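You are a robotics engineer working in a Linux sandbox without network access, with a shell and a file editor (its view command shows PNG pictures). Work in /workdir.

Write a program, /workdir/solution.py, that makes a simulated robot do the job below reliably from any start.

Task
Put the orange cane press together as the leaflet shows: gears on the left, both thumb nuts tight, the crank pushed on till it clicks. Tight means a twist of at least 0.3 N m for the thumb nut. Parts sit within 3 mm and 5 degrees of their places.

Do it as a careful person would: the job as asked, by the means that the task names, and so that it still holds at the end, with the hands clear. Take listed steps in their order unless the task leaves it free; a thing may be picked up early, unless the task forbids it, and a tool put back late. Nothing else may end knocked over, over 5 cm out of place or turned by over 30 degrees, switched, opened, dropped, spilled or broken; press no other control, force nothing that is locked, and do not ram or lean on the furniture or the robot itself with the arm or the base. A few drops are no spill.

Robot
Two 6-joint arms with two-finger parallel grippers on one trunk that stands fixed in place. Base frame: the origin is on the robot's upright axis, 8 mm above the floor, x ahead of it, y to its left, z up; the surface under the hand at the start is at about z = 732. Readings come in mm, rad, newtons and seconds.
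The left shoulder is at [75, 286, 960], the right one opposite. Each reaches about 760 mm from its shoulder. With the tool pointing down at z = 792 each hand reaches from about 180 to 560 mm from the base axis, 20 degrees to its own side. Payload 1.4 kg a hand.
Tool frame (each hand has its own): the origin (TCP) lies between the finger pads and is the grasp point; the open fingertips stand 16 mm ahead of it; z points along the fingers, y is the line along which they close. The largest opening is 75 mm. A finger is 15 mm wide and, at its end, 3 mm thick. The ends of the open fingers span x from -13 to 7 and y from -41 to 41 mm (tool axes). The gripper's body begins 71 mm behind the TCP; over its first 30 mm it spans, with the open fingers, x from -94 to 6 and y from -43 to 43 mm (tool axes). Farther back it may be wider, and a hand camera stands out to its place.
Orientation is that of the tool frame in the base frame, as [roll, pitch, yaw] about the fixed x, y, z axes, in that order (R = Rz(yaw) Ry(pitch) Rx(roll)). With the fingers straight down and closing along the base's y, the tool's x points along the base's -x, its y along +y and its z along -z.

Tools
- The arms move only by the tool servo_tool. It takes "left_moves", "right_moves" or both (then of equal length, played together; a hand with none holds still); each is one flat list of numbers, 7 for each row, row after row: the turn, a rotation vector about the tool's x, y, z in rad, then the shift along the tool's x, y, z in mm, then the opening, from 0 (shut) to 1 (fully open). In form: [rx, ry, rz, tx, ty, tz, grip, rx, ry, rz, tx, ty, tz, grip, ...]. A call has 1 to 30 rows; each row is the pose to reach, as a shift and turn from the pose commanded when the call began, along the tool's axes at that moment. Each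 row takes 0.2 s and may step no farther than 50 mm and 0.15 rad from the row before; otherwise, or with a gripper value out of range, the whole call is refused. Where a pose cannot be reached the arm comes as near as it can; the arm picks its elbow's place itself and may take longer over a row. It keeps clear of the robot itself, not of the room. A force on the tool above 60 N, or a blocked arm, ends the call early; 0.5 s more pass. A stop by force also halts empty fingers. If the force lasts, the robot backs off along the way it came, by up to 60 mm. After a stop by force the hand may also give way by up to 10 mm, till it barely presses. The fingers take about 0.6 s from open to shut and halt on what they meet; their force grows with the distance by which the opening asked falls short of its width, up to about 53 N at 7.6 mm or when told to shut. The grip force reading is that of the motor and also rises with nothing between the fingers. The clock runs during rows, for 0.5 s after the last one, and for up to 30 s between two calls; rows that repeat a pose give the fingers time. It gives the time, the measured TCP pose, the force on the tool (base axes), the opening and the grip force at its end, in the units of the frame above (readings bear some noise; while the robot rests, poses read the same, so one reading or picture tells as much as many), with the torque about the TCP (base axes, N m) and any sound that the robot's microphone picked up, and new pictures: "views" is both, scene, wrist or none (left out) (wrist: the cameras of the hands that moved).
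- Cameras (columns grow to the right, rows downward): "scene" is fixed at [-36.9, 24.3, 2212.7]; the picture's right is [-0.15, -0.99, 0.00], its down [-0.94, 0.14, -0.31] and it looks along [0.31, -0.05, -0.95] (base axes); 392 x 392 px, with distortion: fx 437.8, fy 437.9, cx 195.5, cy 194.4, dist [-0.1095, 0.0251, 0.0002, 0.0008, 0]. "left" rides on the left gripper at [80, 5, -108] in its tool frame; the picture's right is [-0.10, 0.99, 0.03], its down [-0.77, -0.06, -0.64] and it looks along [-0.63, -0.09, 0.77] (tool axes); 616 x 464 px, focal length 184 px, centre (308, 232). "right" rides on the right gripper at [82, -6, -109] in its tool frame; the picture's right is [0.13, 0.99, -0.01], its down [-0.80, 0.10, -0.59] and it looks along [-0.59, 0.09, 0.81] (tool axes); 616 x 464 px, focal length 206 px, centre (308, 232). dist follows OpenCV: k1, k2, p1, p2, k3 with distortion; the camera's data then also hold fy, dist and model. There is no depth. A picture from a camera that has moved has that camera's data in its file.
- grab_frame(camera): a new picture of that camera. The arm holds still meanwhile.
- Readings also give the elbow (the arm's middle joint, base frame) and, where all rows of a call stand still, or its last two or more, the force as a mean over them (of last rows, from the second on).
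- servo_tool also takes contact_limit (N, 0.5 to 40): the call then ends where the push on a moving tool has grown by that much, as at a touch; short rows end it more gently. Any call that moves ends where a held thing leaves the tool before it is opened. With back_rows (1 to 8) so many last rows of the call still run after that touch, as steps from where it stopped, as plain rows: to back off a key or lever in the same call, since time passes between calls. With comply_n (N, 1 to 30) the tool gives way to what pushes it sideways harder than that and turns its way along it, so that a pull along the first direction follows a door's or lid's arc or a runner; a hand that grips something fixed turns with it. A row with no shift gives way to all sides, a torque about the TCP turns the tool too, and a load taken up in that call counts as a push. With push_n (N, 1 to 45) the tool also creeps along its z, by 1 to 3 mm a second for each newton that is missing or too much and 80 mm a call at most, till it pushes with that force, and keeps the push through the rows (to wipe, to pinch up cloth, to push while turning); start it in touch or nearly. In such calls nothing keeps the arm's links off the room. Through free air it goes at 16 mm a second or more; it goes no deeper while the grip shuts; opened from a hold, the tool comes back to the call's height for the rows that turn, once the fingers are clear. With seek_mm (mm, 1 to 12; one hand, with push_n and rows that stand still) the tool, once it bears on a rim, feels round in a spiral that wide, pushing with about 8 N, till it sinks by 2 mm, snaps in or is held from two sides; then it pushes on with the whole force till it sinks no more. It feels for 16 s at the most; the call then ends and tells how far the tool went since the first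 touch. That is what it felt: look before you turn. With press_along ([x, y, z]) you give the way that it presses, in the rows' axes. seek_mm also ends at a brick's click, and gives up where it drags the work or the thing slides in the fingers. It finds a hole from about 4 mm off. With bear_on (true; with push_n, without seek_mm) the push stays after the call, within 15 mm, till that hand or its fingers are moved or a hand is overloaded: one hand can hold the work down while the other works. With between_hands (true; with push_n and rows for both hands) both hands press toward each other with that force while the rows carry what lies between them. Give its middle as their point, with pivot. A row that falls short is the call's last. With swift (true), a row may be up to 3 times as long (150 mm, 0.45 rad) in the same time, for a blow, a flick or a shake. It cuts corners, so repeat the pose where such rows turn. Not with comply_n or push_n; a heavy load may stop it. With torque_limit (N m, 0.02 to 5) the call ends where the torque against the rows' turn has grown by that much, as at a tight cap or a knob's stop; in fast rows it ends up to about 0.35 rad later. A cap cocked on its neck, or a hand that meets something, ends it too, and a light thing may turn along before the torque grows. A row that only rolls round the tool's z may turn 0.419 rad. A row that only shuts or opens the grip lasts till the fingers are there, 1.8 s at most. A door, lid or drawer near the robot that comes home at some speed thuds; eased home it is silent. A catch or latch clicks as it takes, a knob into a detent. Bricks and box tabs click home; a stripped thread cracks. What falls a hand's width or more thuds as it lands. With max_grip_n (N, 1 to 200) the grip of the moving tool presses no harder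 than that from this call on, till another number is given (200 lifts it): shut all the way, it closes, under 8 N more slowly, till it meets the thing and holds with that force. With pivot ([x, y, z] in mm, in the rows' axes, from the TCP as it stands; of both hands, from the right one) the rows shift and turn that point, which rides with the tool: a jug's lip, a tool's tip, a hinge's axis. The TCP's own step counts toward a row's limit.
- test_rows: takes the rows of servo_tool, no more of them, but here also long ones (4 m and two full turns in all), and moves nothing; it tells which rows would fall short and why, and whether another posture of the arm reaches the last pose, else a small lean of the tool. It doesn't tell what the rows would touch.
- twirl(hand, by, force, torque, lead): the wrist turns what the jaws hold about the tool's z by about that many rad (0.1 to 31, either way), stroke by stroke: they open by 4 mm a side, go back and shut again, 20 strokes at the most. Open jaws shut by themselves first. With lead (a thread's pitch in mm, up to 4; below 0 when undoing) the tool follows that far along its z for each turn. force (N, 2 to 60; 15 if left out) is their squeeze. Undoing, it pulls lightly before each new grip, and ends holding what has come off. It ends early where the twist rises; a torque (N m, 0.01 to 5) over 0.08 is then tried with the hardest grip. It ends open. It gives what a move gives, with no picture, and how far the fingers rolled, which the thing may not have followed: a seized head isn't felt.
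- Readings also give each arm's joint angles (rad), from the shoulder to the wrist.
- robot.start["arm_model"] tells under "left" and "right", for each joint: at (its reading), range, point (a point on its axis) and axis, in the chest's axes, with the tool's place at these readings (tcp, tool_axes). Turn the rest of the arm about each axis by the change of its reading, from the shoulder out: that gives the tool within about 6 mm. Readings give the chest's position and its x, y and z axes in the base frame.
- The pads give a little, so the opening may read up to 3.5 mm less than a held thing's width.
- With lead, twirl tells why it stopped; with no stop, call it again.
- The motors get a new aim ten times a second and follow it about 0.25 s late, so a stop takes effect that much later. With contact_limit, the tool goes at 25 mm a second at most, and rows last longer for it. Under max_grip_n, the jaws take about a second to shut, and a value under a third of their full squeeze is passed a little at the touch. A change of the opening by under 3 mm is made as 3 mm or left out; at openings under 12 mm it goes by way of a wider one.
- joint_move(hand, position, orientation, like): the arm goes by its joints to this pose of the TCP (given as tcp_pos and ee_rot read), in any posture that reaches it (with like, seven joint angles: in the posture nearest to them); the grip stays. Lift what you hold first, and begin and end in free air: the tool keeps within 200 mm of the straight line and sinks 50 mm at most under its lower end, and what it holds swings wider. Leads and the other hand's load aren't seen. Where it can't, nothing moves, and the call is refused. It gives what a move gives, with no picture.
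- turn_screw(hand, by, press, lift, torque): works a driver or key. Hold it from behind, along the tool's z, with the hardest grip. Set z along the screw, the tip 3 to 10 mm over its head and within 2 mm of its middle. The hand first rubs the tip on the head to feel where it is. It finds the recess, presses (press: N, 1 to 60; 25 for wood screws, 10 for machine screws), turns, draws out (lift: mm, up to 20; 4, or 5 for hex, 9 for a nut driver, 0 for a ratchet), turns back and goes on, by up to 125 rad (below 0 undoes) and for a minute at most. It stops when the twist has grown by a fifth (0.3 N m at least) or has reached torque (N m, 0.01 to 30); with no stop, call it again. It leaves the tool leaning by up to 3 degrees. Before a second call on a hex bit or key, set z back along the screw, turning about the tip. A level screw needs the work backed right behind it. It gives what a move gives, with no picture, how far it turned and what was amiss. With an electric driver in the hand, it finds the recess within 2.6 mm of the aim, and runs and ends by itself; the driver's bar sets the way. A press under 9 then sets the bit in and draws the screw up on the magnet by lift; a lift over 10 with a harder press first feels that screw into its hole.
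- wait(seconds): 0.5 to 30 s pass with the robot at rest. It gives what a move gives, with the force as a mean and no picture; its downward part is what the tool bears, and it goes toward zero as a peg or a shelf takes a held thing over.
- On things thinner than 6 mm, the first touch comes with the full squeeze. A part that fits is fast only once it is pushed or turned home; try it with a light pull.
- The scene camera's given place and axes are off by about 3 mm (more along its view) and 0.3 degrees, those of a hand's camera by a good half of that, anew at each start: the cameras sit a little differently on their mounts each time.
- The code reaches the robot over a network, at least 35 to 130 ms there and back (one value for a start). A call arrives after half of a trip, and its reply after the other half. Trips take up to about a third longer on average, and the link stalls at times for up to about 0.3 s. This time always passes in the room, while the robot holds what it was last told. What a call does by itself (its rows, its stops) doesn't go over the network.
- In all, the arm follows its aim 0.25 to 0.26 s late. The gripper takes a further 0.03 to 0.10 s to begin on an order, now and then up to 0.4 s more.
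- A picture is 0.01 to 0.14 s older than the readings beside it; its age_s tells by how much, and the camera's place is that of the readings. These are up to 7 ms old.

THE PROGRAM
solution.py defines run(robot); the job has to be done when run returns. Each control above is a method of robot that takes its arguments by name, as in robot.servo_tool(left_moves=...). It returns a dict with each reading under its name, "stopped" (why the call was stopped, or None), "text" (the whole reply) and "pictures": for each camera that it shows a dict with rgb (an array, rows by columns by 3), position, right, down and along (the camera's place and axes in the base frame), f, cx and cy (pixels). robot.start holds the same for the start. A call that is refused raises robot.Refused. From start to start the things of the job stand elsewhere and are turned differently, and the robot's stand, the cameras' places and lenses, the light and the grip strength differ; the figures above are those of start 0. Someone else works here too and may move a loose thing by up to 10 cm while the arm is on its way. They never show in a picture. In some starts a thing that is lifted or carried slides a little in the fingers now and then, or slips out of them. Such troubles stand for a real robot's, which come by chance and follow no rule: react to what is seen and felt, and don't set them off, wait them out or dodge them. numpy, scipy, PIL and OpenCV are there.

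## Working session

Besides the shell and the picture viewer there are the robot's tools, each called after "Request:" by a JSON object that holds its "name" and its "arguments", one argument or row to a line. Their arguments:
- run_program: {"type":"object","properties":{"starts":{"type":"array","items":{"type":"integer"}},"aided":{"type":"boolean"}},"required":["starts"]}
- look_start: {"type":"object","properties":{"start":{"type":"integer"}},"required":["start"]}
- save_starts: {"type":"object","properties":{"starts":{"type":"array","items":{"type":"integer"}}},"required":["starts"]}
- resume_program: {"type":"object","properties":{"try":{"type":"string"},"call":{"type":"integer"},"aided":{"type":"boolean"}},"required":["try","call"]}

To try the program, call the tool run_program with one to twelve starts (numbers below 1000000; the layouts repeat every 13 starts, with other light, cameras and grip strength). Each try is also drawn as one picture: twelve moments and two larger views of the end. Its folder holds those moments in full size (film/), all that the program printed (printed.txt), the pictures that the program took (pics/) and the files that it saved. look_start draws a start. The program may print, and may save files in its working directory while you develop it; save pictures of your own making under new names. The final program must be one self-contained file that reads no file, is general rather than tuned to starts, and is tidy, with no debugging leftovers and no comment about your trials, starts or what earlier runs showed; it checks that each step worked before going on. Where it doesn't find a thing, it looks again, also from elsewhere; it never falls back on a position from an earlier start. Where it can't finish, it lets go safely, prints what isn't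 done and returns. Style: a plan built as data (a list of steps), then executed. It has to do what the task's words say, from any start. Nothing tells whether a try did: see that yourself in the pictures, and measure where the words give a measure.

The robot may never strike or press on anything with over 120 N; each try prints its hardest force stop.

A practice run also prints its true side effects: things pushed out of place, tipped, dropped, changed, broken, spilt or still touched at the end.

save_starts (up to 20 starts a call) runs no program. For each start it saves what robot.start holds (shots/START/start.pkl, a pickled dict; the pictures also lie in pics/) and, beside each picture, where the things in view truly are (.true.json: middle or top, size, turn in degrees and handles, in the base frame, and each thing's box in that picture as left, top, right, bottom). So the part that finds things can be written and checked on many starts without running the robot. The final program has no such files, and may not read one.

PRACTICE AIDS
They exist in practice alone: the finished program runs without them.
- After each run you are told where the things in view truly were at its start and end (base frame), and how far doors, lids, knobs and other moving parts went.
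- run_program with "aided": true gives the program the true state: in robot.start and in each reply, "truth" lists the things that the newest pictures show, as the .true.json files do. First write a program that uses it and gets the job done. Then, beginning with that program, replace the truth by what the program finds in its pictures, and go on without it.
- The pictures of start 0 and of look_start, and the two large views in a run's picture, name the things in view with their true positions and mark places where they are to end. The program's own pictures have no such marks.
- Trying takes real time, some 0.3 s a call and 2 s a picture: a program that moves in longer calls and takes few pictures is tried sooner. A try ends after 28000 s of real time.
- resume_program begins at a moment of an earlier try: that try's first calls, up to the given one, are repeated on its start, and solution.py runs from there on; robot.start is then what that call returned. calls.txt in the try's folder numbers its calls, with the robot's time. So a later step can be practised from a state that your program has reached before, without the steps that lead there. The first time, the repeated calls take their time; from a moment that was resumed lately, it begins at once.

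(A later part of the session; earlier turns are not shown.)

Request:
{"name": "run_program", "arguments": {
  "starts": [300,301,302,303,304,305,306],
  "aided": false
}}

```text
start 300: the program ran to its end; ended at 1671 s after 830 calls; force stops 0; side effects: none; picture: runs/056_start300/film.png
truly, at the start (base frame, mm): juice pan middle [687.0, -39.0, 761.0], turned 59.0 degrees; brass bearing middle [438.0, -263.0, 760.0], turned 131.0 degrees; brass bearing middle [354.0, -107.0, 760.0], turned 117.0 degrees; white bearing middle [315.0, -192.0, 772.0], turned -103.0 degrees; white bearing middle [444.0, 3.0, 772.0], turned 156.0 degrees; black bearing middle [418.0, 110.0, 766.0], turned 58.0 degrees; black bearing middle [520.0, 134.0, 766.0], turned 23.0 degrees; green gear roller middle [510.0, -335.0, 783.0], turned -98.0 degrees; blue gear roller middle [585.0, -341.0, 783.0], turned -116.0 degrees; top plate middle [377.0, -363.0, 764.0], turned -143.0 degrees; thumb nut middle [426.0, 183.0, 758.0], turned 3.0 degrees; thumb nut middle [585.0, 121.0, 758.0], turned 59.0 degrees; press crank middle [326.0, 65.0, 761.0], turned 160.0 degrees; roller rest middle [547.0, -338.0, 759.0], turned -84.0 degrees; press leaflet middle [838.0, -381.0, 882.0], turned -70.0 degrees
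truly, at the end (base frame, mm): juice pan middle [476.0, -136.0, 772.0], turned 95.0 degrees; brass bearing middle [478.0, -192.0, 804.0], turned 94.0 degrees; brass bearing middle [471.0, -81.0, 804.0], turned 94.0 degrees; white bearing middle [478.0, -192.0, 837.0], turned -86.0 degrees; white bearing middle [471.0, -80.0, 837.0], turned 93.0 degrees; black bearing middle [471.0, -81.0, 875.0], turned 94.0 degrees; black bearing middle [478.0, -192.0, 875.0], turned -87.0 degrees; green gear roller middle [474.0, -129.0, 814.0], turned -176.0 degrees; blue gear roller middle [475.0, -143.0, 859.0], turned 4.0 degrees; top plate middle [476.0, -135.0, 907.0], turned 94.0 degrees; thumb nut middle [506.0, -190.0, 908.0], turned 130.0 degrees; thumb nut middle [443.0, -83.0, 908.0], turned -153.0 degrees; press crank middle [482.0, -257.0, 822.0], turned -180.0 degrees
juice pan: the juice pan did not sit right
right brass bearing: the brass bearing did not go in
The press is put together.

start 301: the program ran to its end; ended at 2122 s after 942 calls; force stops 0; side effects: none; picture: runs/056_start301/film.png
truly, at the start (base frame, mm): juice pan middle [382.0, -407.0, 744.0], turned -108.0 degrees; brass bearing middle [415.0, -296.0, 743.0], turned 163.0 degrees; brass bearing middle [495.0, 137.0, 743.0], turned 4.0 degrees; white bearing middle [374.0, 272.0, 756.0], turned -101.0 degrees; white bearing middle [528.0, 73.0, 756.0], turned -174.0 degrees; black bearing middle [348.0, -71.0, 749.0], turned -141.0 degrees; black bearing middle [564.0, 244.0, 749.0], turned 117.0 degrees; green gear roller middle [534.0, -355.0, 765.0], turned -161.0 degrees; blue gear roller middle [605.0, -374.0, 765.0], turned -160.0 degrees; top plate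 middle [672.0, -69.0, 747.0], turned 17.0 degrees; thumb nut middle [403.0, -140.0, 741.0], turned 49.0 degrees; thumb nut middle [392.0, 197.0, 741.0], turned -55.0 degrees; press crank middle [383.0, 66.0, 744.0], turned 33.0 degrees; roller rest middle [569.0, -364.0, 740.0], turned -95.0 degrees
truly, at the end (base frame, mm): juice pan middle [498.0, -151.0, 757.0], turned -96.0 degrees; brass bearing middle [503.0, -91.0, 791.0], turned 84.0 degrees; brass bearing middle [490.0, -211.0, 791.0], turned 85.0 degrees; white bearing middle [489.0, -211.0, 826.0], turned -96.0 degrees; white bearing middle [503.0, -91.0, 826.0], turned -96.0 degrees; black bearing middle [503.0, -91.0, 867.0], turned -96.0 degrees; green gear roller middle [497.0, -143.0, 802.0], turned 174.0 degrees; blue gear roller middle [495.0, -159.0, 850.0], turned -7.0 degrees; top plate middle [497.0, -151.0, 901.0], turned 84.0 degrees; thumb nut middle [472.0, -88.0, 903.0], turned -25.0 degrees; thumb nut middle [519.0, -214.0, 903.0], turned 161.0 degrees; press crank middle [482.0, -281.0, 810.0], turned -6.0 degrees
juice pan: the juice pan did not sit right
The press is put together.

start 302: the program ran to its end; ended at 2112 s after 965 calls; force stops 0; side effects: none; picture: runs/056_start302/film.png
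truly, at the start (base frame, mm): juice pan middle [394.0, -353.0, 749.0], turned -89.0 degrees; brass bearing middle [683.0, 176.0, 748.0], turned 147.0 degrees; brass bearing middle [315.0, 195.0, 748.0], turned -114.0 degrees; white bearing middle [499.0, 360.0, 760.0], turned 79.0 degrees; white bearing middle [393.0, 287.0, 760.0], turned -175.0 degrees; black bearing middle [621.0, 315.0, 754.0], turned -108.0 degrees; black bearing middle [400.0, 215.0, 754.0], turned -39.0 degrees; green gear roller middle [542.0, -333.0, 770.0], turned -68.0 degrees; blue gear roller middle [596.0, -289.0, 770.0], turned -52.0 degrees; top plate middle [524.0, 78.0, 752.0], turned -25.0 degrees; thumb nut middle [342.0, -91.0, 745.0], turned 83.0 degrees; thumb nut middle [384.0, -185.0, 745.0], turned 97.0 degrees; press crank middle [331.0, 56.0, 749.0], turned 37.0 degrees; roller rest middle [569.0, -311.0, 745.0], turned -39.0 degrees; press leaflet middle [840.0, -264.0, 870.0], turned -89.0 degrees
truly, at the end (base frame, mm): juice pan middle [468.0, -94.0, 760.0], turned -87.0 degrees; brass bearing middle [469.0, -151.0, 793.0], turned 93.0 degrees; white bearing middle [463.0, -37.0, 826.0], turned 93.0 degrees; black bearing middle [621.0, 315.0, 754.0], turned -108.0 degrees; black bearing middle [400.0, 215.0, 754.0], turned -39.0 degrees; green gear roller middle [465.0, -88.0, 803.0], turned -177.0 degrees; blue gear roller middle [595.0, -289.0, 770.0], turned -13.0 degrees; top plate middle [524.0, 78.0, 752.0], turned -25.0 degrees; thumb nut middle [342.0, -91.0, 745.0], turned 83.0 degrees; thumb nut middle [384.0, -185.0, 745.0], turned 97.0 degrees; press crank middle [331.0, 56.0, 749.0], turned 37.0 degrees
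juice pan: the juice pan did not sit right
juice pan: the juice pan did not sit right
right brass bearing: there is no place to put the brass bearing
right white bearing: no white bearing is seen
right white bearing: no white bearing is seen
right white bearing: no white bearing is seen
right white bearing: no white bearing is seen
right white bearing: no white bearing is seen
right white bearing: no white bearing is seen
right white bearing: no white bearing is seen
right white bearing: no white bearing is seen
right white bearing: no white bearing is seen
right white bearing: the white bearing is gone
right white bearing: no white bearing is seen
right white bearing: no white bearing is seen
right white bearing: no white bearing is seen
right white bearing: no white bearing is seen
right white bearing: no white bearing is seen
right white bearing: the white bearing is gone
right white bearing: the white bearing is gone
right white bearing: no white bearing is seen
right white bearing: no white bearing is seen
right white bearing: no white bearing is seen
right white bearing: no white bearing is seen
right white bearing: no white bearing is seen
right white bearing: no white bearing is seen
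right white bearing: the white bearing is gone
right white bearing: no white bearing is seen
right white bearing: no white bearing is seen
right white bearing: no white bearing is seen
right white bearing: the white bearing is gone
right white bearing: the right arm stopped short: out of reach
right white bearing: the left arm stopped short: out of reach
Not done: right white bearing, blue gear roller, left black bearing, right black bearing, top plate, left thumb nut, right thumb nut, crank

start 303: the program ran to its end; ended at 1581 s after 751 calls; force stops 0; side effects: none; picture: runs/056_start303/film.png
truly, at the start (base frame, mm): juice pan middle [250.0, 247.0, 751.0], turned -103.0 degrees; brass bearing middle [562.0, 362.0, 750.0], turned -164.0 degrees; brass bearing middle [245.0, -30.0, 750.0], turned 150.0 degrees; white bearing middle [459.0, 44.0, 762.0], turned -64.0 degrees; white bearing middle [475.0, 311.0, 762.0], turned 11.0 degrees; black bearing middle [370.0, 389.0, 756.0], turned -112.0 degrees; black bearing middle [437.0, 242.0, 756.0], turned -43.0 degrees; green gear roller middle [361.0, -184.0, 771.0], turned -90.0 degrees; blue gear roller middle [432.0, -172.0, 771.0], turned -104.0 degrees; top plate middle [588.0, 159.0, 754.0], turned -86.0 degrees; thumb nut middle [233.0, 161.0, 748.0], turned -133.0 degrees; thumb nut middle [215.0, 37.0, 748.0], turned -88.0 degrees; press crank middle [226.0, -142.0, 751.0], turned -178.0 degrees; roller rest middle [396.0, -178.0, 749.0], turned -70.0 degrees; press leaflet middle [684.0, -200.0, 873.0], turned -85.0 degrees
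truly, at the end (base frame, mm): juice pan middle [355.0, 60.0, 762.0], turned 88.0 degrees; brass bearing middle [353.0, 4.0, 793.0], turned -91.0 degrees; brass bearing middle [355.0, 113.0, 793.0], turned 88.0 degrees; white bearing middle [355.0, 113.0, 826.0], turned -91.0 degrees; white bearing middle [353.0, 4.0, 826.0], turned 89.0 degrees; black bearing middle [353.0, 4.0, 863.0], turned -91.0 degrees; black bearing middle [355.0, 113.0, 863.0], turned -91.0 degrees; green gear roller middle [355.0, 65.0, 803.0], turned 179.0 degrees; blue gear roller middle [354.0, 54.0, 847.0], turned -1.0 degrees; top plate middle [355.0, 60.0, 894.0], turned -91.0 degrees; thumb nut middle [380.0, 4.0, 895.0], turned -144.0 degrees; thumb nut middle [328.0, 114.0, 895.0], turned 176.0 degrees; press crank middle [350.0, -58.0, 811.0], turned 179.0 degrees
The press is put together.

start 304: the program ran to its end; ended at 1955 s after 1004 calls; force stops 0; side effects: none; picture: runs/056_start304/film.png
truly, at the start (base frame, mm): juice pan middle [380.0, 173.0, 756.0], turned 179.0 degrees; brass bearing middle [378.0, 307.0, 755.0], turned -67.0 degrees; brass bearing middle [283.0, 176.0, 755.0], turned 161.0 degrees; white bearing middle [367.0, 365.0, 768.0], turned 174.0 degrees; white bearing middle [711.0, 255.0, 768.0], turned -74.0 degrees; black bearing middle [478.0, 282.0, 761.0], turned 88.0 degrees; black bearing middle [297.0, 262.0, 761.0], turned 5.0 degrees; green gear roller middle [558.0, -261.0, 779.0], turned -43.0 degrees; blue gear roller middle [619.0, -219.0, 779.0], turned -48.0 degrees; top plate middle [636.0, 133.0, 759.0], turned 65.0 degrees; thumb nut middle [353.0, 18.0, 753.0], turned 94.0 degrees; thumb nut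 middle [315.0, -142.0, 753.0], turned -105.0 degrees; press crank middle [370.0, -266.0, 756.0], turned 170.0 degrees; roller rest middle [588.0, -240.0, 753.0], turned -44.0 degrees; press leaflet middle [831.0, -233.0, 876.0], turned -79.0 degrees
truly, at the end (base frame, mm): juice pan middle [482.0, -39.0, 769.0], turned 90.0 degrees; brass bearing middle [482.0, -99.0, 803.0], turned -89.0 degrees; brass bearing middle [480.0, 22.0, 803.0], turned 91.0 degrees; white bearing middle [481.0, -99.0, 839.0], turned 90.0 degrees; white bearing middle [479.0, 22.0, 839.0], turned -89.0 degrees; black bearing middle [479.0, 22.0, 880.0], turned 91.0 degrees; green gear roller middle [480.0, -33.0, 814.0], turned -179.0 degrees; blue gear roller middle [481.0, -45.0, 862.0], turned 1.0 degrees; top plate middle [480.0, -40.0, 914.0], turned 91.0 degrees; thumb nut middle [449.0, 21.0, 916.0], turned 77.0 degrees; thumb nut middle [512.0, -99.0, 916.0], turned -44.0 degrees; press crank middle [484.0, -169.0, 823.0], turned 1.0 degrees
juice pan: the juice pan did not sit right
top plate: the top plate is not where it was
The press is put together.

start 305: the program ran to its end; ended at 2072 s after 1039 calls; force stops 1, the hardest at 60 N; side effects: none; picture: runs/056_start305/film.png
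truly, at the start (base frame, mm): juice pan middle [328.0, -7.0, 761.0], turned 1.0 degrees; brass bearing middle [438.0, -123.0, 760.0], turned 162.0 degrees; brass bearing middle [215.0, 49.0, 760.0], turned 63.0 degrees; white bearing middle [459.0, 190.0, 773.0], turned -150.0 degrees; white bearing middle [535.0, 99.0, 773.0], turned -27.0 degrees; black bearing middle [483.0, -219.0, 766.0], turned 139.0 degrees; black bearing middle [386.0, 227.0, 766.0], turned -26.0 degrees; green gear roller middle [672.0, -203.0, 784.0], turned -48.0 degrees; blue gear roller middle [733.0, -167.0, 784.0], turned -50.0 degrees; top plate middle [607.0, 241.0, 764.0], turned 101.0 degrees; thumb nut middle [237.0, 156.0, 758.0], turned -132.0 degrees; thumb nut middle [345.0, 326.0, 758.0], turned 88.0 degrees; press crank middle [579.0, -331.0, 761.0], turned -119.0 degrees; roller rest middle [702.0, -185.0, 758.0], turned -49.0 degrees
truly, at the end (base frame, mm): juice pan middle [510.0, -36.0, 774.0], turned -48.0 degrees; brass bearing middle [472.0, 7.0, 807.0], turned 133.0 degrees; brass bearing middle [553.0, -81.0, 807.0], turned -47.0 degrees; white bearing middle [552.0, -81.0, 843.0], turned 133.0 degrees; white bearing middle [472.0, 7.0, 843.0], turned -47.0 degrees; black bearing middle [471.0, 7.0, 884.0], turned 132.0 degrees; black bearing middle [552.0, -81.0, 884.0], turned -48.0 degrees; green gear roller middle [506.0, -31.0, 818.0], turned -138.0 degrees; blue gear roller middle [517.0, -41.0, 866.0], turned 43.0 degrees; top plate middle [513.0, -38.0, 918.0], turned 133.0 degrees; thumb nut middle [450.0, -13.0, 919.0], turned 10.0 degrees; thumb nut middle [574.0, -61.0, 919.0], turned -14.0 degrees; press crank middle [599.0, -131.0, 827.0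], turned -138.0 degrees
juice pan: the right arm stopped short: stopped in row 2 (right hand): the force on the tool passed its limit at 60 N (the readings are from after the stop); the commanded pose is now the measured one
The press is put together.

start 306: the program ran to its end; ended at 1654 s after 783 calls; force stops 0; side effects: none; picture: runs/056_start306/film.png
truly, at the start (base frame, mm): juice pan middle [386.0, 97.0, 745.0], turned -14.0 degrees; brass bearing middle [310.0, -176.0, 745.0], turned 24.0 degrees; brass bearing middle [455.0, 50.0, 745.0], turned 164.0 degrees; white bearing middle [281.0, 274.0, 756.0], turned -137.0 degrees; white bearing middle [309.0, -282.0, 756.0], turned 104.0 degrees; black bearing middle [521.0, 228.0, 750.0], turned 9.0 degrees; black bearing middle [375.0, 289.0, 750.0], turned -45.0 degrees; green gear roller middle [457.0, -378.0, 768.0], turned 23.0 degrees; blue gear roller middle [523.0, -362.0, 768.0], turned 24.0 degrees; top plate middle [558.0, -79.0, 748.0], turned -85.0 degrees; thumb nut middle [358.0, -18.0, 742.0], turned 153.0 degrees; thumb nut middle [272.0, -123.0, 742.0], turned -135.0 degrees; press crank middle [320.0, -399.0, 745.0], turned 171.0 degrees
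truly, at the end (base frame, mm): juice pan middle [404.0, -167.0, 757.0], turned -94.0 degrees; brass bearing middle [406.0, -113.0, 787.0], turned 86.0 degrees; brass bearing middle [398.0, -221.0, 787.0], turned 86.0 degrees; white bearing middle [398.0, -221.0, 819.0], turned -94.0 degrees; white bearing middle [406.0, -113.0, 819.0], turned 86.0 degrees; black bearing middle [406.0, -113.0, 857.0], turned 86.0 degrees; black bearing middle [398.0, -222.0, 857.0], turned -94.0 degrees; green gear roller middle [402.0, -159.0, 797.0], turned 176.0 degrees; blue gear roller middle [401.0, -173.0, 841.0], turned -4.0 degrees; top plate middle [403.0, -166.0, 887.0], turned -94.0 degrees; thumb nut middle [425.0, -223.0, 889.0], turned 163.0 degrees; thumb nut middle [379.0, -111.0, 889.0], turned -76.0 degrees; press crank middle [393.0, -284.0, 805.0], turned 174.0 degrees
right thumb nut: the nut did not go down tight
The press is put together.
```

View /workdir/runs/056_start302/film.png

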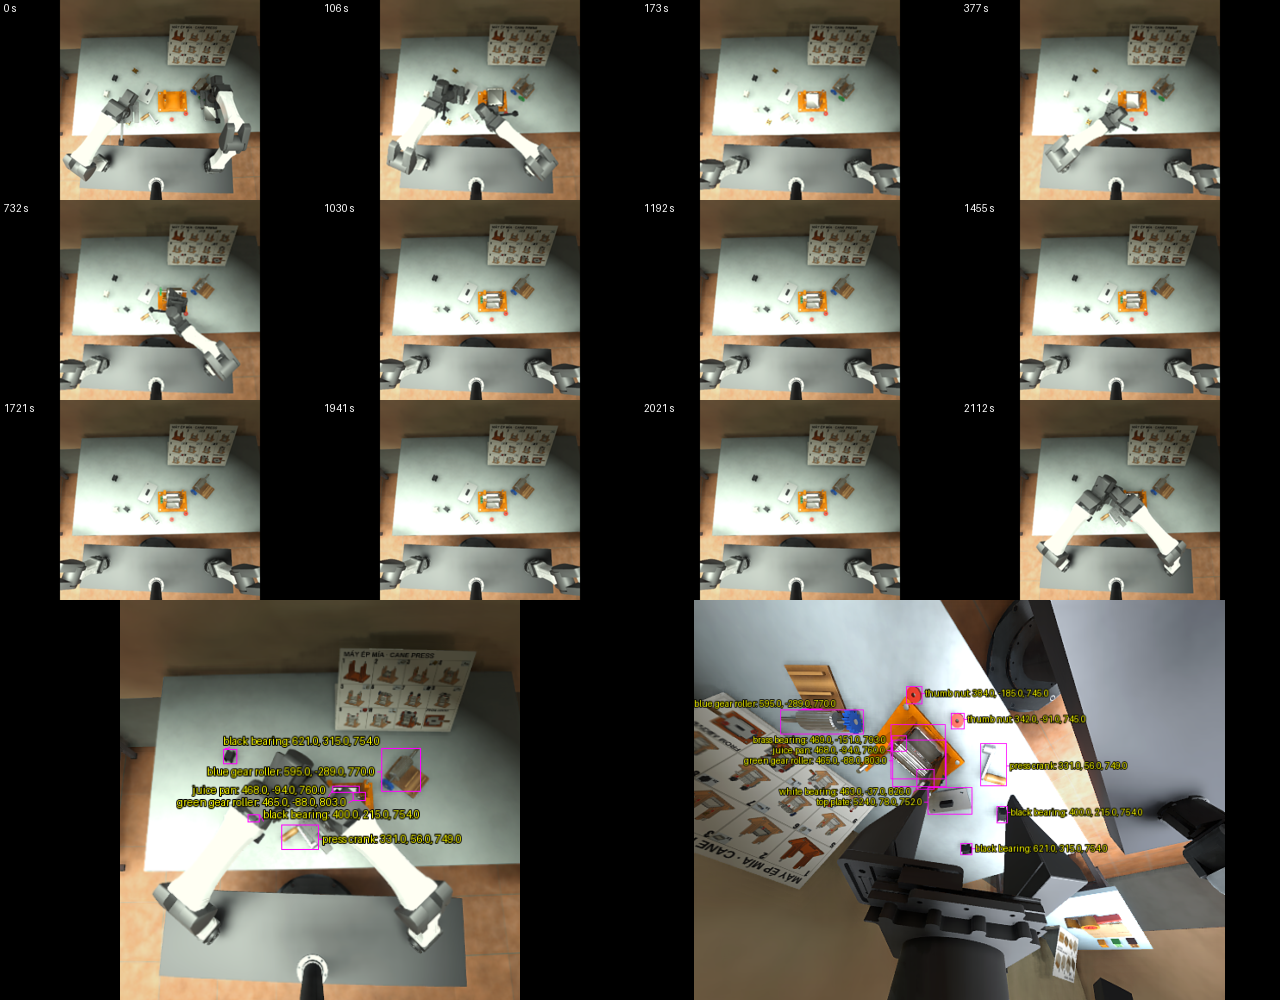

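```bash
cd /workdir; ls runs/056_start302 runs/056_start302/film; ls runs/056_start302/pics | wc -l; ls runs/056_start302/pics | head -30; head -30 runs/056_start302/calls.txt | cut -c1-220; cat src/p6_world.py
```

```text
runs/056_start302:
calls.txt
film
film.png
pics
printed.txt
solution.py

runs/056_start302/film:
00_0s.png
01_106s.png
02_173s.png
03_377s.png
04_732s.png
05_1030s.png
06_1192s.png
07_1455s.png
08_1721s.png
09_1941s.png
10_2021s.png
11_2112s.png
696
000_left.json
000_left.png
000_right.json
000_right.png
000_scene.json
000_scene.png
010_scene.json
010_scene.png
012_left.json
012_left.png
015_left.json
015_left.png
017_left.json
017_left.png
019_left.json
019_left.png
024_right.json
024_right.png
027_right.json
027_right.png
029_right.json
029_right.png
031_right.json
031_right.png
037_right.json
037_right.png
047_right.json
047_right.png
053_left.json
053_left.png
1 0.8 s joint_move
2 7.4 s servo_tool
3 8.2 s servo_tool
4 9.0 s joint_move
5 9.8 s joint_move
6 15.2 s servo_tool
7 16.0 s joint_move
8 16.1 s grab_frame
9 19.8 s servo_tool
10 19.8 s grab_frame
11 22.0 s servo_tool
12 22.1 s grab_frame
13 24.4 s servo_tool
14 24.4 s grab_frame
15 26.4 s servo_tool
16 26.4 s grab_frame
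17 33.1 s servo_tool
18 33.9 s servo_tool
19 37.5 s servo_tool
20 37.6 s grab_frame
21 39.7 s servo_tool
22 39.8 s grab_frame
23 42.1 s servo_tool
24 42.2 s grab_frame
25 44.1 s servo_tool
26 44.2 s grab_frame
27 50.9 s servo_tool
28 51.7 s servo_tool
29 76.1 s servo_tool
30 76.2 s grab_frame
# ------------------------------------------------------------------------------------ the world

UNSEEN, LIKELY, FAIR, SURE = -1.0, 0.36, 0.4, 0.55
NO_DOUBT = -40
CELL = 4
AREA_X, AREA_Y = np.meshgrid(np.arange(120, 1040, CELL), np.arange(-700, 700, CELL), indexing="ij")
TABLE_MIDDLE = dark_shape(50, box((260, 760), 480, (-1, 0)))


def overall(ratings):
    return np.mean([rating for rating in ratings if rating > UNSEEN] or UNSEEN)


def depth_in(region):
    """How far each cell lies inside the region."""
    return CELL * cv2.distanceTransform(region.astype(np.uint8), cv2.DIST_L2, 5)


def around(T, radius):
    return np.hypot(AREA_X - T[0, 3], AREA_Y - T[1, 3]) < radius


def cell(points):
    """Column and row of points in the maps of the table."""
    return (points[..., 1::-1] - (AREA_Y[0, 0], AREA_X[0, 0])) / CELL


def stencil(points):
    """A filter that answers where the plan of these points is filled and its surroundings are not."""
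    half = int(np.abs(points[:, :2]).max() / CELL) + 7
    cells = np.round(points[:, 1::-1] / CELL).astype(np.int32) + half
    filled = np.zeros((2 * half + 1,) * 2)
    filled[cells[:, 1], cells[:, 0]] = 1
    around = np.abs(depth_in(1 - cv2.fillConvexPoly(0 * filled, cv2.convexHull(cells), 1)) - 14) < 7
    return filled / filled.sum() - 0.8 * around / around.sum()


class World:
    """All that is known of the table, the things on it and the arms."""

    def __init__(self, belief, arms, scene_picture):
        self.belief, self.arms = belief, arms
        self.table = Table(belief)
        self.size = belief.add([1.0], spread(0.04))
        self.scene_camera = belief.add(camera_pose(scene_picture), twist_spread((2.5, 2.5, 5), 0.3 * DEG))
        self.things, self.frame = [], None
        self.table_top, self.trust = np.ones(AREA_X.shape, np.uint8), np.ones(AREA_X.shape)

    @property
    def scale(self):
        return self.size.value[0]

    def sized(self, T, power=1):
        """A pose of the design at the size of this press."""
        return scaling(self.scale**power) @ T @ scaling(self.scale**-power)

    def resize(self, kind):
        return scaling(self.scale if kind.scaled else 1)

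    def body(self, thing):
        return thing.pose() @ self.resize(thing.kind)

    def scene_view(self, picture):
        stances = [(arm, arm.q, arm.width) for arm in self.arms]

        def blockers():
            return [(SHELF, np.eye(4), 5)] + [(shape, T, 10) for arm, q, width in stances for shape, T in arm.bodies(q, width)]

        return self.coloured(View(picture, lambda: self.scene_camera.value, [self.scene_camera], blockers))

    def hand_view(self, arm, picture):
        return self.coloured(arm.view(picture))

    def coloured(self, view):
        view.learn_colours(view.cover([(TABLE_MIDDLE, self.table.pose())]) & self.open_pixels(view))
        return view

    def open_pixels(self, view):
        """The pixels that neither the robot nor a known thing fills."""
        bodies = [body[:2] for body in view.blockers()] + [(thing.kind.bulk, self.body(thing)) for thing in self.things]
        return 1 - cv2.dilate(view.cover(bodies), np.ones((3, 3)))

    def blockers(self, view, subject):
        """What may hide the subject, as (shape, pose in the camera, margin)."""
        things = [(thing.kind.shape, self.body(thing), 0.3) for thing in self.things if thing is not subject]
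        return [(shape, inv(view.pose()) @ T, margin) for shape, T, margin in view.blockers() + things]

    def observe(self, view, thing, least=LIKELY):
        """Fits a thing to a view and gives the fit's rating. Learns from the fit if it is at least that good."""
        def in_camera():
            return inv(view.pose()) @ thing.pose()

        shape, C, resize, bodies = thing.kind.shape, in_camera(), scaling(self.scale), self.blockers(view, thing)
        outline = Outline(view, shape, C @ resize, bodies, 250)
        if outline.share(C @ resize) < 0.12:
            return UNSEEN
        slope = self.belief.slope(lambda: np.r_[untwist(inv(C) @ in_camera()), math.log(self.scale)],
                                  view.unknowns + thing.unknowns() + [self.size])
        prior = slope @ self.belief.covariance @ slope.T + spread([0.1 + 0.15 / outline.pixels_per_mm] * 3,
                                                                  [0.15 / shape.radius] * 3, 0.3 / shape.radius / outline.pixels_per_mm)
        rough = search(lambda v, mm: outline.rate(C @ twist(v) @ resize, blur_for(mm * outline.pixels_per_mm)),
                       prior[:6, :6], shape.radius)
        edges = Outline(view, shape, C @ twist(rough) @ resize, bodies, 900).edges * np.array([self.scale] * 2 + [1] * 3)[:, None]
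        if len(edges) < 12:
            return UNSEEN
        change, posterior = fit_edges(view, edges, C, np.r_[rough, 0], prior)
        fitted = C @ twist(change[:6]) @ scaling(self.scale * (1 + change[6]))
        outline = Outline(view, shape, fitted, bodies, 400)
        if change @ inv(prior) @ change > 60 or not outline.share(fitted):
            return 0.0
        rating = outline.verdict(fitted)
        if rating >= least:
            self.belief.learn(slope, prior, change, posterior)
        return rating

    def slid(self, views, thing, slack):
        """The twist of a thing, within about the slack, that suits all the views together."""
        outlines, poses = [], [inv(view.pose()) @ thing.pose() for view in views]
        for view, C in zip(views, poses):
            outlines.append(Outline(view, thing.kind.shape, C @ scaling(self.scale), self.blockers(view, thing), 200))

        def rate(twists, mm):
            return sum(outline.rate(C @ twist(twists) @ scaling(self.scale), blur_for(mm * outline.pixels_per_mm))
                       for outline, C in zip(outlines, poses))

        return twist(search(rate, slack, thing.kind.shape.radius, 500))

    def best_fit(self, views, thing, allow, always=0):
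        """Fits a thing after allowing for multiples of some error; a larger one has to pay by a better rating.

        Those over `always` are tried only in doubt. Tells whether any fit was good.
        """
        start, best, found = self.belief.state(), -np.inf, None
        for multiple, price in ((0, 0.0), (8, 0.035), (18, 0.07)):
            if multiple <= always or UNSEEN < best < SURE:
                self.belief.restore(start)
                allow(multiple)
                ratings = [self.observe(view, thing, FAIR) for view in views]
                if overall(ratings) - price > best:
                    best, found = overall(ratings) - price, self.belief.state() if max(ratings) >= FAIR else None
        self.belief.restore(found or start)
        return found is not None

    def track(self, views, thing, slack):
        """Fits a thing that may have slid."""
        def allow(multiple):
            if multiple:
                thing.place.value = thing.place.value @ self.slid(views, thing, multiple**2 * slack)
            self.belief.loosen(thing.place, (9 if multiple else 1) * slack)

        return self.best_fit(views, thing, allow, 8)

    def case_for_flip(self, view, thing):
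        """How many pixels of edge speak for a thing being the other way up, going by the edges that only one way shows."""
        pixels, gains = [], []
        for flip in (thing.kind.flip, np.eye(4)):
            C = inv(view.pose()) @ self.body(thing) @ flip
            outline = Outline(view, thing.kind.shape, C, self.blockers(view, thing), 5000)
            if not outline.share(C):
                return 0.0
            uv, hits = outline.hits(C)
            pixels.append(uv)
            gains.append((hits - 0.25) * outline.edge_weights * outline.length)
        apart = norm(pixels[0][:, None] - pixels[1]) > 2.5
        return gains[0] @ apart.all(1) - gains[1] @ apart.all(0)

    def proves_flipped(self, view, thing):
        """Adds a view to the doubt about which way up a thing is. Tells whether it is now taken to be the other way."""
        if thing.kind.flip is None:
            return False
        doubt = thing.doubt + self.case_for_flip(view, thing)
        thing.doubt = max(-abs(doubt), NO_DOUBT)
        if doubt > 0:
            flip = self.sized(thing.kind.flip)
            place = thing.place.value @ flip
            if thing.carrier is self.table:
                place[2, 3] -= apply(place, self.scale * thing.kind.shape.corners)[:, 2].min()
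                self.belief.reset(thing.place, place, self.lying(place))
            else:
                thing.home, thing.grip = thing.home @ flip, flip @ thing.grip
                self.belief.reset(thing.place, place, twist_spread(1.5, 0.03))
        return doubt > 0

    def take_bearings(self, view, arm):
        """Learns where an arm is from how its camera sees the frame."""
        self.best_fit([view], self.frame, lambda multiple: self.belief.loosen(arm.offsets, spread([0.06 * DEG * multiple] * 6)))

    def top_view(self, views, masks, colour, height):
        """How much the views agree that the colour is there, for each cell at a height over the table."""
        cells = np.dstack([AREA_X, AREA_Y, np.full(AREA_X.shape, height)])
        total, count = 0.0, 0.3
        for view, mask in zip(views, masks):
            points = apply(inv(view.pose()) @ self.table.pose(), cells)
            uv = view.project(points)
            seen = sample(mask, uv) * (points[..., 2] > 50)
            total += seen * (1 - view.colour("table", uv) if colour == "other" else 1 + view.colour(colour, uv)) / 2
            count += seen
        return total / count

    def find_table_top(self, views):
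        """The table top is its large patches of grey with the gaps closed; the leaflet hides a far corner."""
        grey = self.top_view(views, [self.open_pixels(view) for view in views], "table", 0) > 0.45
        grey = cv2.morphologyEx(grey.astype(np.uint8), cv2.MORPH_OPEN, np.ones((7, 7)))
        _, patches = cv2.connectedComponents(grey)
        sizes = grey * np.bincount(patches.ravel())[patches]
        near = patches[(depth_in(sizes < sizes.max()) < 160) & (sizes > (100 / CELL)**2)]
        grey = np.isin(patches, near).astype(np.uint8)
        hull = cv2.fillConvexPoly(0 * grey, cv2.convexHull(cv2.findNonZero(grey)), 1)
        far = AREA_X > origin(self.frame.pose())[0]
        self.table_top = hull & (~far | (depth_in(depth_in(1 - grey) < 150) > 160))
        leaflet = self.discover(views, LEAFLET, (depth_in(1 - self.table_top) > 40) & far)
        if leaflet:
            self.trust[depth_in(1 - self.footprint(leaflet)) < 45] = 0.4

    def footprint(self, thing):
        corners = cell(apply(self.body(thing), thing.kind.bulk.corners)).round().astype(np.int32)
        return cv2.fillConvexPoly(np.zeros(AREA_X.shape, np.uint8), cv2.convexHull(corners), 1)

    def likely_places(self, views, masks, kind, region, rests):
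        """(merit, pose) pairs at which the plan of a thing matches the top views, best first."""
        found = []
        for rest in map(self.sized, rests):
            shape, T = kind.shape, rest @ self.resize(kind)
            points, _, colours = shape.faces
            layers = [("other", shape.skin)] + [(name, points[colours == name]) for name in np.setdiff1d(colours, PLAIN)]
            layers = [(name, apply(T, points)[apply(T, points)[:, 2] < 60]) for name, points in layers]
            tops = [self.top_view(views, masks, name, points[:, 2].mean()) for name, points in layers]
            for yaw in np.arange(0, max(kind.period, 0.1), 15 * DEG) - kind.period / 2:
                merit = region * np.mean([cv2.filter2D(top, -1, stencil(apply(turn("z", yaw), points)))
                                          for top, (_, points) in zip(tops, layers)], 0)
                for _ in range(3):
                    i = np.unravel_index(merit.argmax(), merit.shape)
                    found.append((merit[i], shift(AREA_X[i], AREA_Y[i]) @ turn("z", yaw) @ rest))
                    merit[around(shift(AREA_X[i], AREA_Y[i]), 30)] = 0
        found.sort(key=lambda pair: -pair[0])
        return [pair for pair in found[:24] if pair[0] > max(0.6 * found[0][0], 0.05)]

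    def rater(self, views, masks, kind, T):
        """A function that rates twists of the pose T, about the table's axes, in all views."""
        shape, resize, seen = kind.shape, self.resize(kind), []
        for view, mask in zip(views, masks):
            to_camera = inv(view.pose()) @ self.table.pose()
            middle = apply(to_camera @ T, [shape.centre])
            if middle[0, 2] > 50 and (shape.radius > 150 or view.contains(view.project(middle))[0]):
                outline = Outline(view, shape, to_camera @ T @ resize, (), 100, mask)
                seen.append((outline, to_camera @ shift(*origin(T)), min(1, 2 * outline.pixels_per_mm)))
        rest = shift(*-origin(T)) @ T @ resize
        whole = 0.3 + sum(weight * (0.25 + 0.75 * outline.share(C @ rest)) for outline, C, weight in seen)

        def rate(twists, mm):
            return sum((weight * outline.rate(C @ twist(twists) @ rest, blur_for(mm * outline.pixels_per_mm))
                        for outline, C, weight in seen), np.zeros(len(twists))) / whole

        return rate

    def best_place(self, views, kind, region, rests):
        """The rating and the pose of what looks most like a thing of this kind that isn't known yet."""
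        masks = [self.open_pixels(view) for view in views]
        slack = 3 + 0.04 * kind.shape.radius
        best, place = -1, None
        for merit, T in self.likely_places(views, masks, kind, region, rests):
            T = displaced(T, search(self.rater(views, masks, kind, T), spread(slack, slack, 0, 0, 0, 0.1), kind.shape.radius, 60))
            rating = merit / 2 + self.rater(views, masks, kind, T)(np.zeros((1, 6)), 0)[0]
            if rating > best:
                best, place = rating, T
        return best, place

    def discover(self, views, kind, region, rests=None):
        rating, place = self.best_place(views, kind, region, rests or kind.rests)
        if rating <= 0.2:
            return None
        self.things.append(Thing(kind, self.table, self.belief.add(place, self.lying(place))))
        return self.things[-1]

    def locate(self, views, thing, places, covariance):
        """Fits a thing to the views at each of these places and keeps the best one; the first is favoured."""
        def tried(place, least=np.inf):
            self.belief.reset(thing.place, place, covariance(place))
            return overall([self.observe(view, thing, least) for view in views])

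        ratings = [tried(place) + 0.06 * (k == 0) for k, place in enumerate(places)]
        return tried(places[np.argmax(ratings) if max(ratings) >= LIKELY else 0], LIKELY)

    def confirm(self, view, thing):
        """Looks for a thing at its place and, if in doubt, around it. Gives the rating of the better find."""
        kind, old = thing.kind, thing.place.value
        self.belief.loosen(thing.place, self.lying(old, 3, 0.08))
        rating = UNSEEN if thing.has_fallen else self.observe(view, thing, SURE)
        if rating < SURE:
            self.things.remove(thing)
            places = [self.best_place([view], kind, around(old, 130), [rest])[1] for rest in kind.rests + kind.falls]
            self.things.append(thing)
            rating = self.locate([view], thing, [old] + [place for place in places if place is not None], self.lying)
            thing.doubt *= round(old[:3, 2] @ thing.place.value[:3, 2])
        if rating >= LIKELY:
            self.proves_flipped(view, thing)
        return rating

    def loose_things(self):
        return [thing for thing in self.things if thing.kind.grips and thing.carrier is self.table]

    def forget(self, thing):
        self.things.remove(thing)
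        self.belief.remove(thing.place)

    def hand_over(self, thing, carrier, place, covariance):
        thing.carrier = carrier
        self.belief.reset(thing.place, place, covariance)

    def find(self, kind):
        return [thing for thing in self.things if thing.kind is kind]

    def find_rest(self, views):
        """The rollers hide most of their rest, so it is looked for beside each of them."""
        masks = [self.open_pixels(view) for view in views]
        places = [roller.place.value @ shift(side * REST_SPACING, 0, -roller.place.value[2, 3])
                  for roller in self.find(GREEN) + self.find(BLUE) for side in (-1, 1)]
        if places:
            place = max(places, key=lambda T: self.rater(views, masks, REST, T)(np.zeros((1, 6)), 8)[0])
            self.things.append(Thing(REST, self.table, self.belief.add(place, self.lying(place))))

    @staticmethod
    def lying(T, mm=5.0, rad=0.12):
        """Covariance of a thing that lies on the table at about the pose T."""
        return twist_spread((mm, mm, mm * (0.04 + 0.006 * T[2, 3])), (rad / 40, rad / 40, rad), inv(T) @ shift(*origin(T)))
```

```bash
cd /workdir && ls runs/056_start302/pics/*_scene.png | tr '\n' ' ' | sed 's#runs/056_start302/pics/##g'; echo; ls runs/056_start302/pics/*.png | sed 's#runs/056_start302/pics/##g; s/.png//' | sort -n | tr '\n' ' ' | cut -c1-6000; cat runs/056_start302/pics/012_left.json; tail -30 runs/056_start302/calls.txt; cat dev/svall.py; cat dev/mont.py
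```

```text
000_scene.png 010_scene.png 1004_scene.png 400_scene.png 421_scene.png 440_scene.png 461_scene.png 482_scene.png 501_scene.png 522_scene.png 543_scene.png 562_scene.png 583_scene.png 607_scene.png 626_scene.png 647_scene.png 668_scene.png 687_scene.png 708_scene.png 732_scene.png 754_scene.png 775_scene.png 796_scene.png 815_scene.png 836_scene.png 857_scene.png 876_scene.png 900_scene.png 921_scene.png 940_scene.png 961_scene.png 985_scene.png 
000_left 000_right 000_scene 010_scene 012_left 015_left 017_left 019_left 024_right 027_right 029_right 031_right 037_right 047_right 053_left 054_right 056_left 057_right 065_left 066_right 069_left 070_right 099_right 104_left 108_right 113_left 118_right 131_right 134_left 135_right 138_left 139_right 144_left 145_right 150_left 151_right 180_right 185_left 190_right 196_left 200_right 209_right 214_left 219_right 223_left 226_left 232_left 237_right 238_left 240_right 241_left 255_left 257_left 267_left 273_left 286_left 289_left 299_right 306_right 312_left 313_right 315_left 316_right 328_right 330_right 338_right 344_left 345_right 347_left 348_right 352_left 353_right 364_right 367_left 376_left 381_right 382_left 384_right 385_left 396_left 400_scene 402_left 404_left 406_left 408_left 412_right 414_right 416_right 418_right 421_scene 423_left 425_left 427_left 429_left 432_right 434_right 436_right 438_right 440_scene 442_left 444_left 446_left 448_left 452_right 454_right 456_right 458_right 461_scene 463_left 465_left 467_left 469_left 473_right 475_right 477_right 479_right 482_scene 484_left 486_left 488_left 490_left 493_right 495_right 497_right 499_right 501_scene 503_left 505_left 507_left 509_left 513_right 515_right 517_right 519_right 522_scene 524_left 526_left 528_left 530_left 534_right 536_right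 538_right 540_right 543_scene 545_left 547_left 549_left 551_left 554_right 556_right 558_right 560_right 562_scene 564_left 566_left 568_left 570_left 574_right 576_right 578_right 580_right 583_scene 585_left 587_left 589_left 591_left 595_right 597_right 599_right 601_right 605_left 607_scene 609_left 611_left 613_left 615_left 618_right 620_right 622_right 624_right 626_scene 628_left 630_left 632_left 634_left 638_right 640_right 642_right 644_right 647_scene 649_left 651_left 653_left 655_left 659_right 661_right 663_right 665_right 668_scene 670_left 672_left 674_left 676_left 679_right 681_right 683_right 685_right 687_scene 689_left 691_left 693_left 695_left 699_right 701_right 703_right 705_right 708_scene 710_left 712_left 714_left 716_left 720_right 722_right 724_right 726_right 730_left 732_scene 734_left 736_left 738_left 740_left 743_right 745_right 747_right 749_right 752_right 754_scene 756_left 758_left 760_left 762_left 766_right 768_right 770_right 772_right 775_scene 777_left 779_left 781_left 783_left 787_right 789_right 791_right 793_right 796_scene 798_left 800_left 802_left 804_left 807_right 809_right 811_right 813_right 815_scene 817_left 819_left 821_left 823_left 827_right 829_right 831_right 833_right 836_scene 838_left 840_left 842_left 844_left 848_right 850_right 852_right 854_right 857_scene 859_left 861_left 863_left 865_left 868_right 870_right 872_right 874_right 876_scene 878_left 880_left 882_left 884_left 888_right 890_right 892_right 894_right 898_right 900_scene 902_left 904_left 906_left 908_left 912_right 914_right 916_right 918_right 921_scene 923_left 925_left 927_left 929_left 932_right 934_right 936_right 938_right 940_scene 942_left 944_left 946_left 948_left 952_right 954_right 956_right 958_right 961_scene 963_left 965_left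 967_left 969_left 973_right 975_right 977_right 979_right 983_left 985_scene 987_left 989_left 991_left 993_left 996_right 998_right 1000_right 1004_scene 1006_left 1008_left 
{"position": [299.4, 369.1, 1119.3], "right": [-0.1842, 0.9826, -0.0239], "down": [0.7094, 0.1497, 0.6887], "along": [0.6803, 0.11, -0.7246], "f": 208.3, "cx": 308.0, "cy": 232.0, "age_s": 0.108}935 2058.9 s servo_tool
936 2068.7 s servo_tool
937 2068.7 s grab_frame
938 2075.1 s servo_tool
939 2075.1 s grab_frame
940 2078.6 s servo_tool
941 2078.7 s grab_frame
942 2080.8 s servo_tool
943 2080.8 s grab_frame
944 2083.2 s servo_tool
945 2083.3 s grab_frame
946 2085.2 s servo_tool
947 2085.3 s grab_frame
948 2091.9 s servo_tool
949 2095.1 s servo_tool
950 2095.1 s grab_frame
951 2097.3 s servo_tool
952 2097.4 s grab_frame
953 2099.7 s servo_tool
954 2099.8 s grab_frame
955 2101.5 s servo_tool
956 2102.3 s joint_move
957 2103.1 s joint_move
958 2103.2 s grab_frame
959 2106.8 s servo_tool
960 2106.9 s grab_frame
961 2109.0 s servo_tool
962 2109.2 s grab_frame
963 2111.3 s servo_tool
964 2112.2 s joint_move
"first survey, replayed on all recorded starts"
from dv import *
class R: Refused=Exception
def replayed(d):
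    L=pickle.load(open(d+'/L.pkl','rb'))[0]
    G=[l for l in L if l[1]=='grab_frame'][:9]
    if [g[2]['camera'] for g in G]!=['scene']+['left']*4+['right']*4 or G[0][0]>12: return
    r=R(); r.start={'pictures':{'scene':loadpic(f'{d}/raw/{G[0][0]}.png')}}
    def rd(n): return [l[3] for l in L if l[0]<=n and 'left_tcp_pos' in l[3] and 'right_tcp_pos' in l[3]][-1]
    for s,g in(('left',G[1]),('right',G[5])):
        r.start.update({k:v for k,v in rd(g[0]).items() if k.startswith(s) or k.startswith('chest')}); r.start['pictures'][s]=loadpic(f'{d}/raw/{g[0]}.png')
    w=Worker(r)
    def look_around():
        views=[]
        for g in G:
            for h in w.hands: h.take(rd(g[0]))
            p=loadpic(f'{d}/raw/{g[0]}.png'); c=g[2]['camera']
            views.insert(1,w.world.scene_view(p) if c=='scene' else w.world.hand_view(w.hands[c=='right'],p))
        w.surveys+=1; w.views=views
        return views
    w.look_around=look_around
    return w,[x for g in G for x in g[3].get('truth') or ()]
def one(d):
    try: x=replayed(d)
    except Exception as e: return
    if not x: return
    w,truth=x; W=w.world; s=''
    try: w.survey()
    except Setback as e: s='(%s) '%e; w.survey()
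    bad=[f'{t.kind.name}{origin(t.pose())[:2].round()}' for t in W.loose_things() if truth and (terr(W,t,truth)[0] is None or norm(terr(W,t,truth)[0][:2])>22)]
    rs={t:max(W.observe(v,t,9) for v in w.views) for t in W.things}; lo=min(W.loose_things(),key=rs.get)
    print(os.path.basename(d),s,len(W.things),bad or '','' if truth else 'no truth',f'min {lo.kind.name} {rs[lo]:.2f}',flush=True)
    im=np.dstack([W.table_top*140]*3).astype(np.uint8)
    for t in W.things: cv2.fillConvexPoly(im,cv2.convexHull(cell(apply(W.body(t),t.kind.bulk.corners)).round().astype(np.int32)),(0,0,255) if t.kind.grips else (0,200,0))
    return label(np.ascontiguousarray(cv2.resize(im[::-1,::-1],None,fx=.5,fy=.5)),os.path.basename(d).replace('start',''))
if __name__=='__main__':
    import multiprocessing as mp
    ds={d.split('start')[-1]:d for d in sorted(glob.glob('/workdir/runs/'+(sys.argv[1] if sys.argv[1:] else '0[2-9]')+'*')) if os.path.exists(d+'/raw/7.png') or os.path.exists(d+'/raw/9.png')}
    cv2.setNumThreads(1)
    with mp.Pool(2,maxtasksperchild=1) as p: ims=[i for i in p.map(one,list(ds.values()),1) if i is not None]
    mont(ims,7)
import sys,cv2,numpy as np
# usage: mont.py cols scale [crop x0,y0,x1,y1|-] files...   (hand pictures are turned upright)
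cols=int(sys.argv[1]);sc=float(sys.argv[2]);crop=sys.argv[3];ims=[]
for f in sys.argv[4:]:
    im=cv2.imread(f)
    if f.endswith(('left.png','right.png')): im=im[::-1,::-1]
    if crop!='-':
        x0,y0,x1,y1=map(int,crop.split(','));im=im[y0:y1,x0:x1]
    im=cv2.resize(im,None,fx=sc,fy=sc,interpolation=cv2.INTER_CUBIC if sc>1 else cv2.INTER_AREA)
    if ims and im.shape!=ims[0].shape: im=cv2.resize(im,ims[0].shape[1::-1])
    cv2.putText(im,f.split('/')[-1][:-4],(2,12),0,0.45,(0,255,255));ims.append(im)
while len(ims)%cols: ims.append(ims[0]*0)
cv2.imwrite('/workdir/pics/m.png',np.vstack([np.hstack(ims[i:i+cols]) for i in range(0,len(ims),cols)]))
```

```bash
cd /workdir/runs/056_start302/pics && python3 /workdir/dev/mont.py 3 1 - 010_scene.png 017_left.png 019_left.png 400_scene.png 406_left.png 408_left.png
```

```text
(no output)
```

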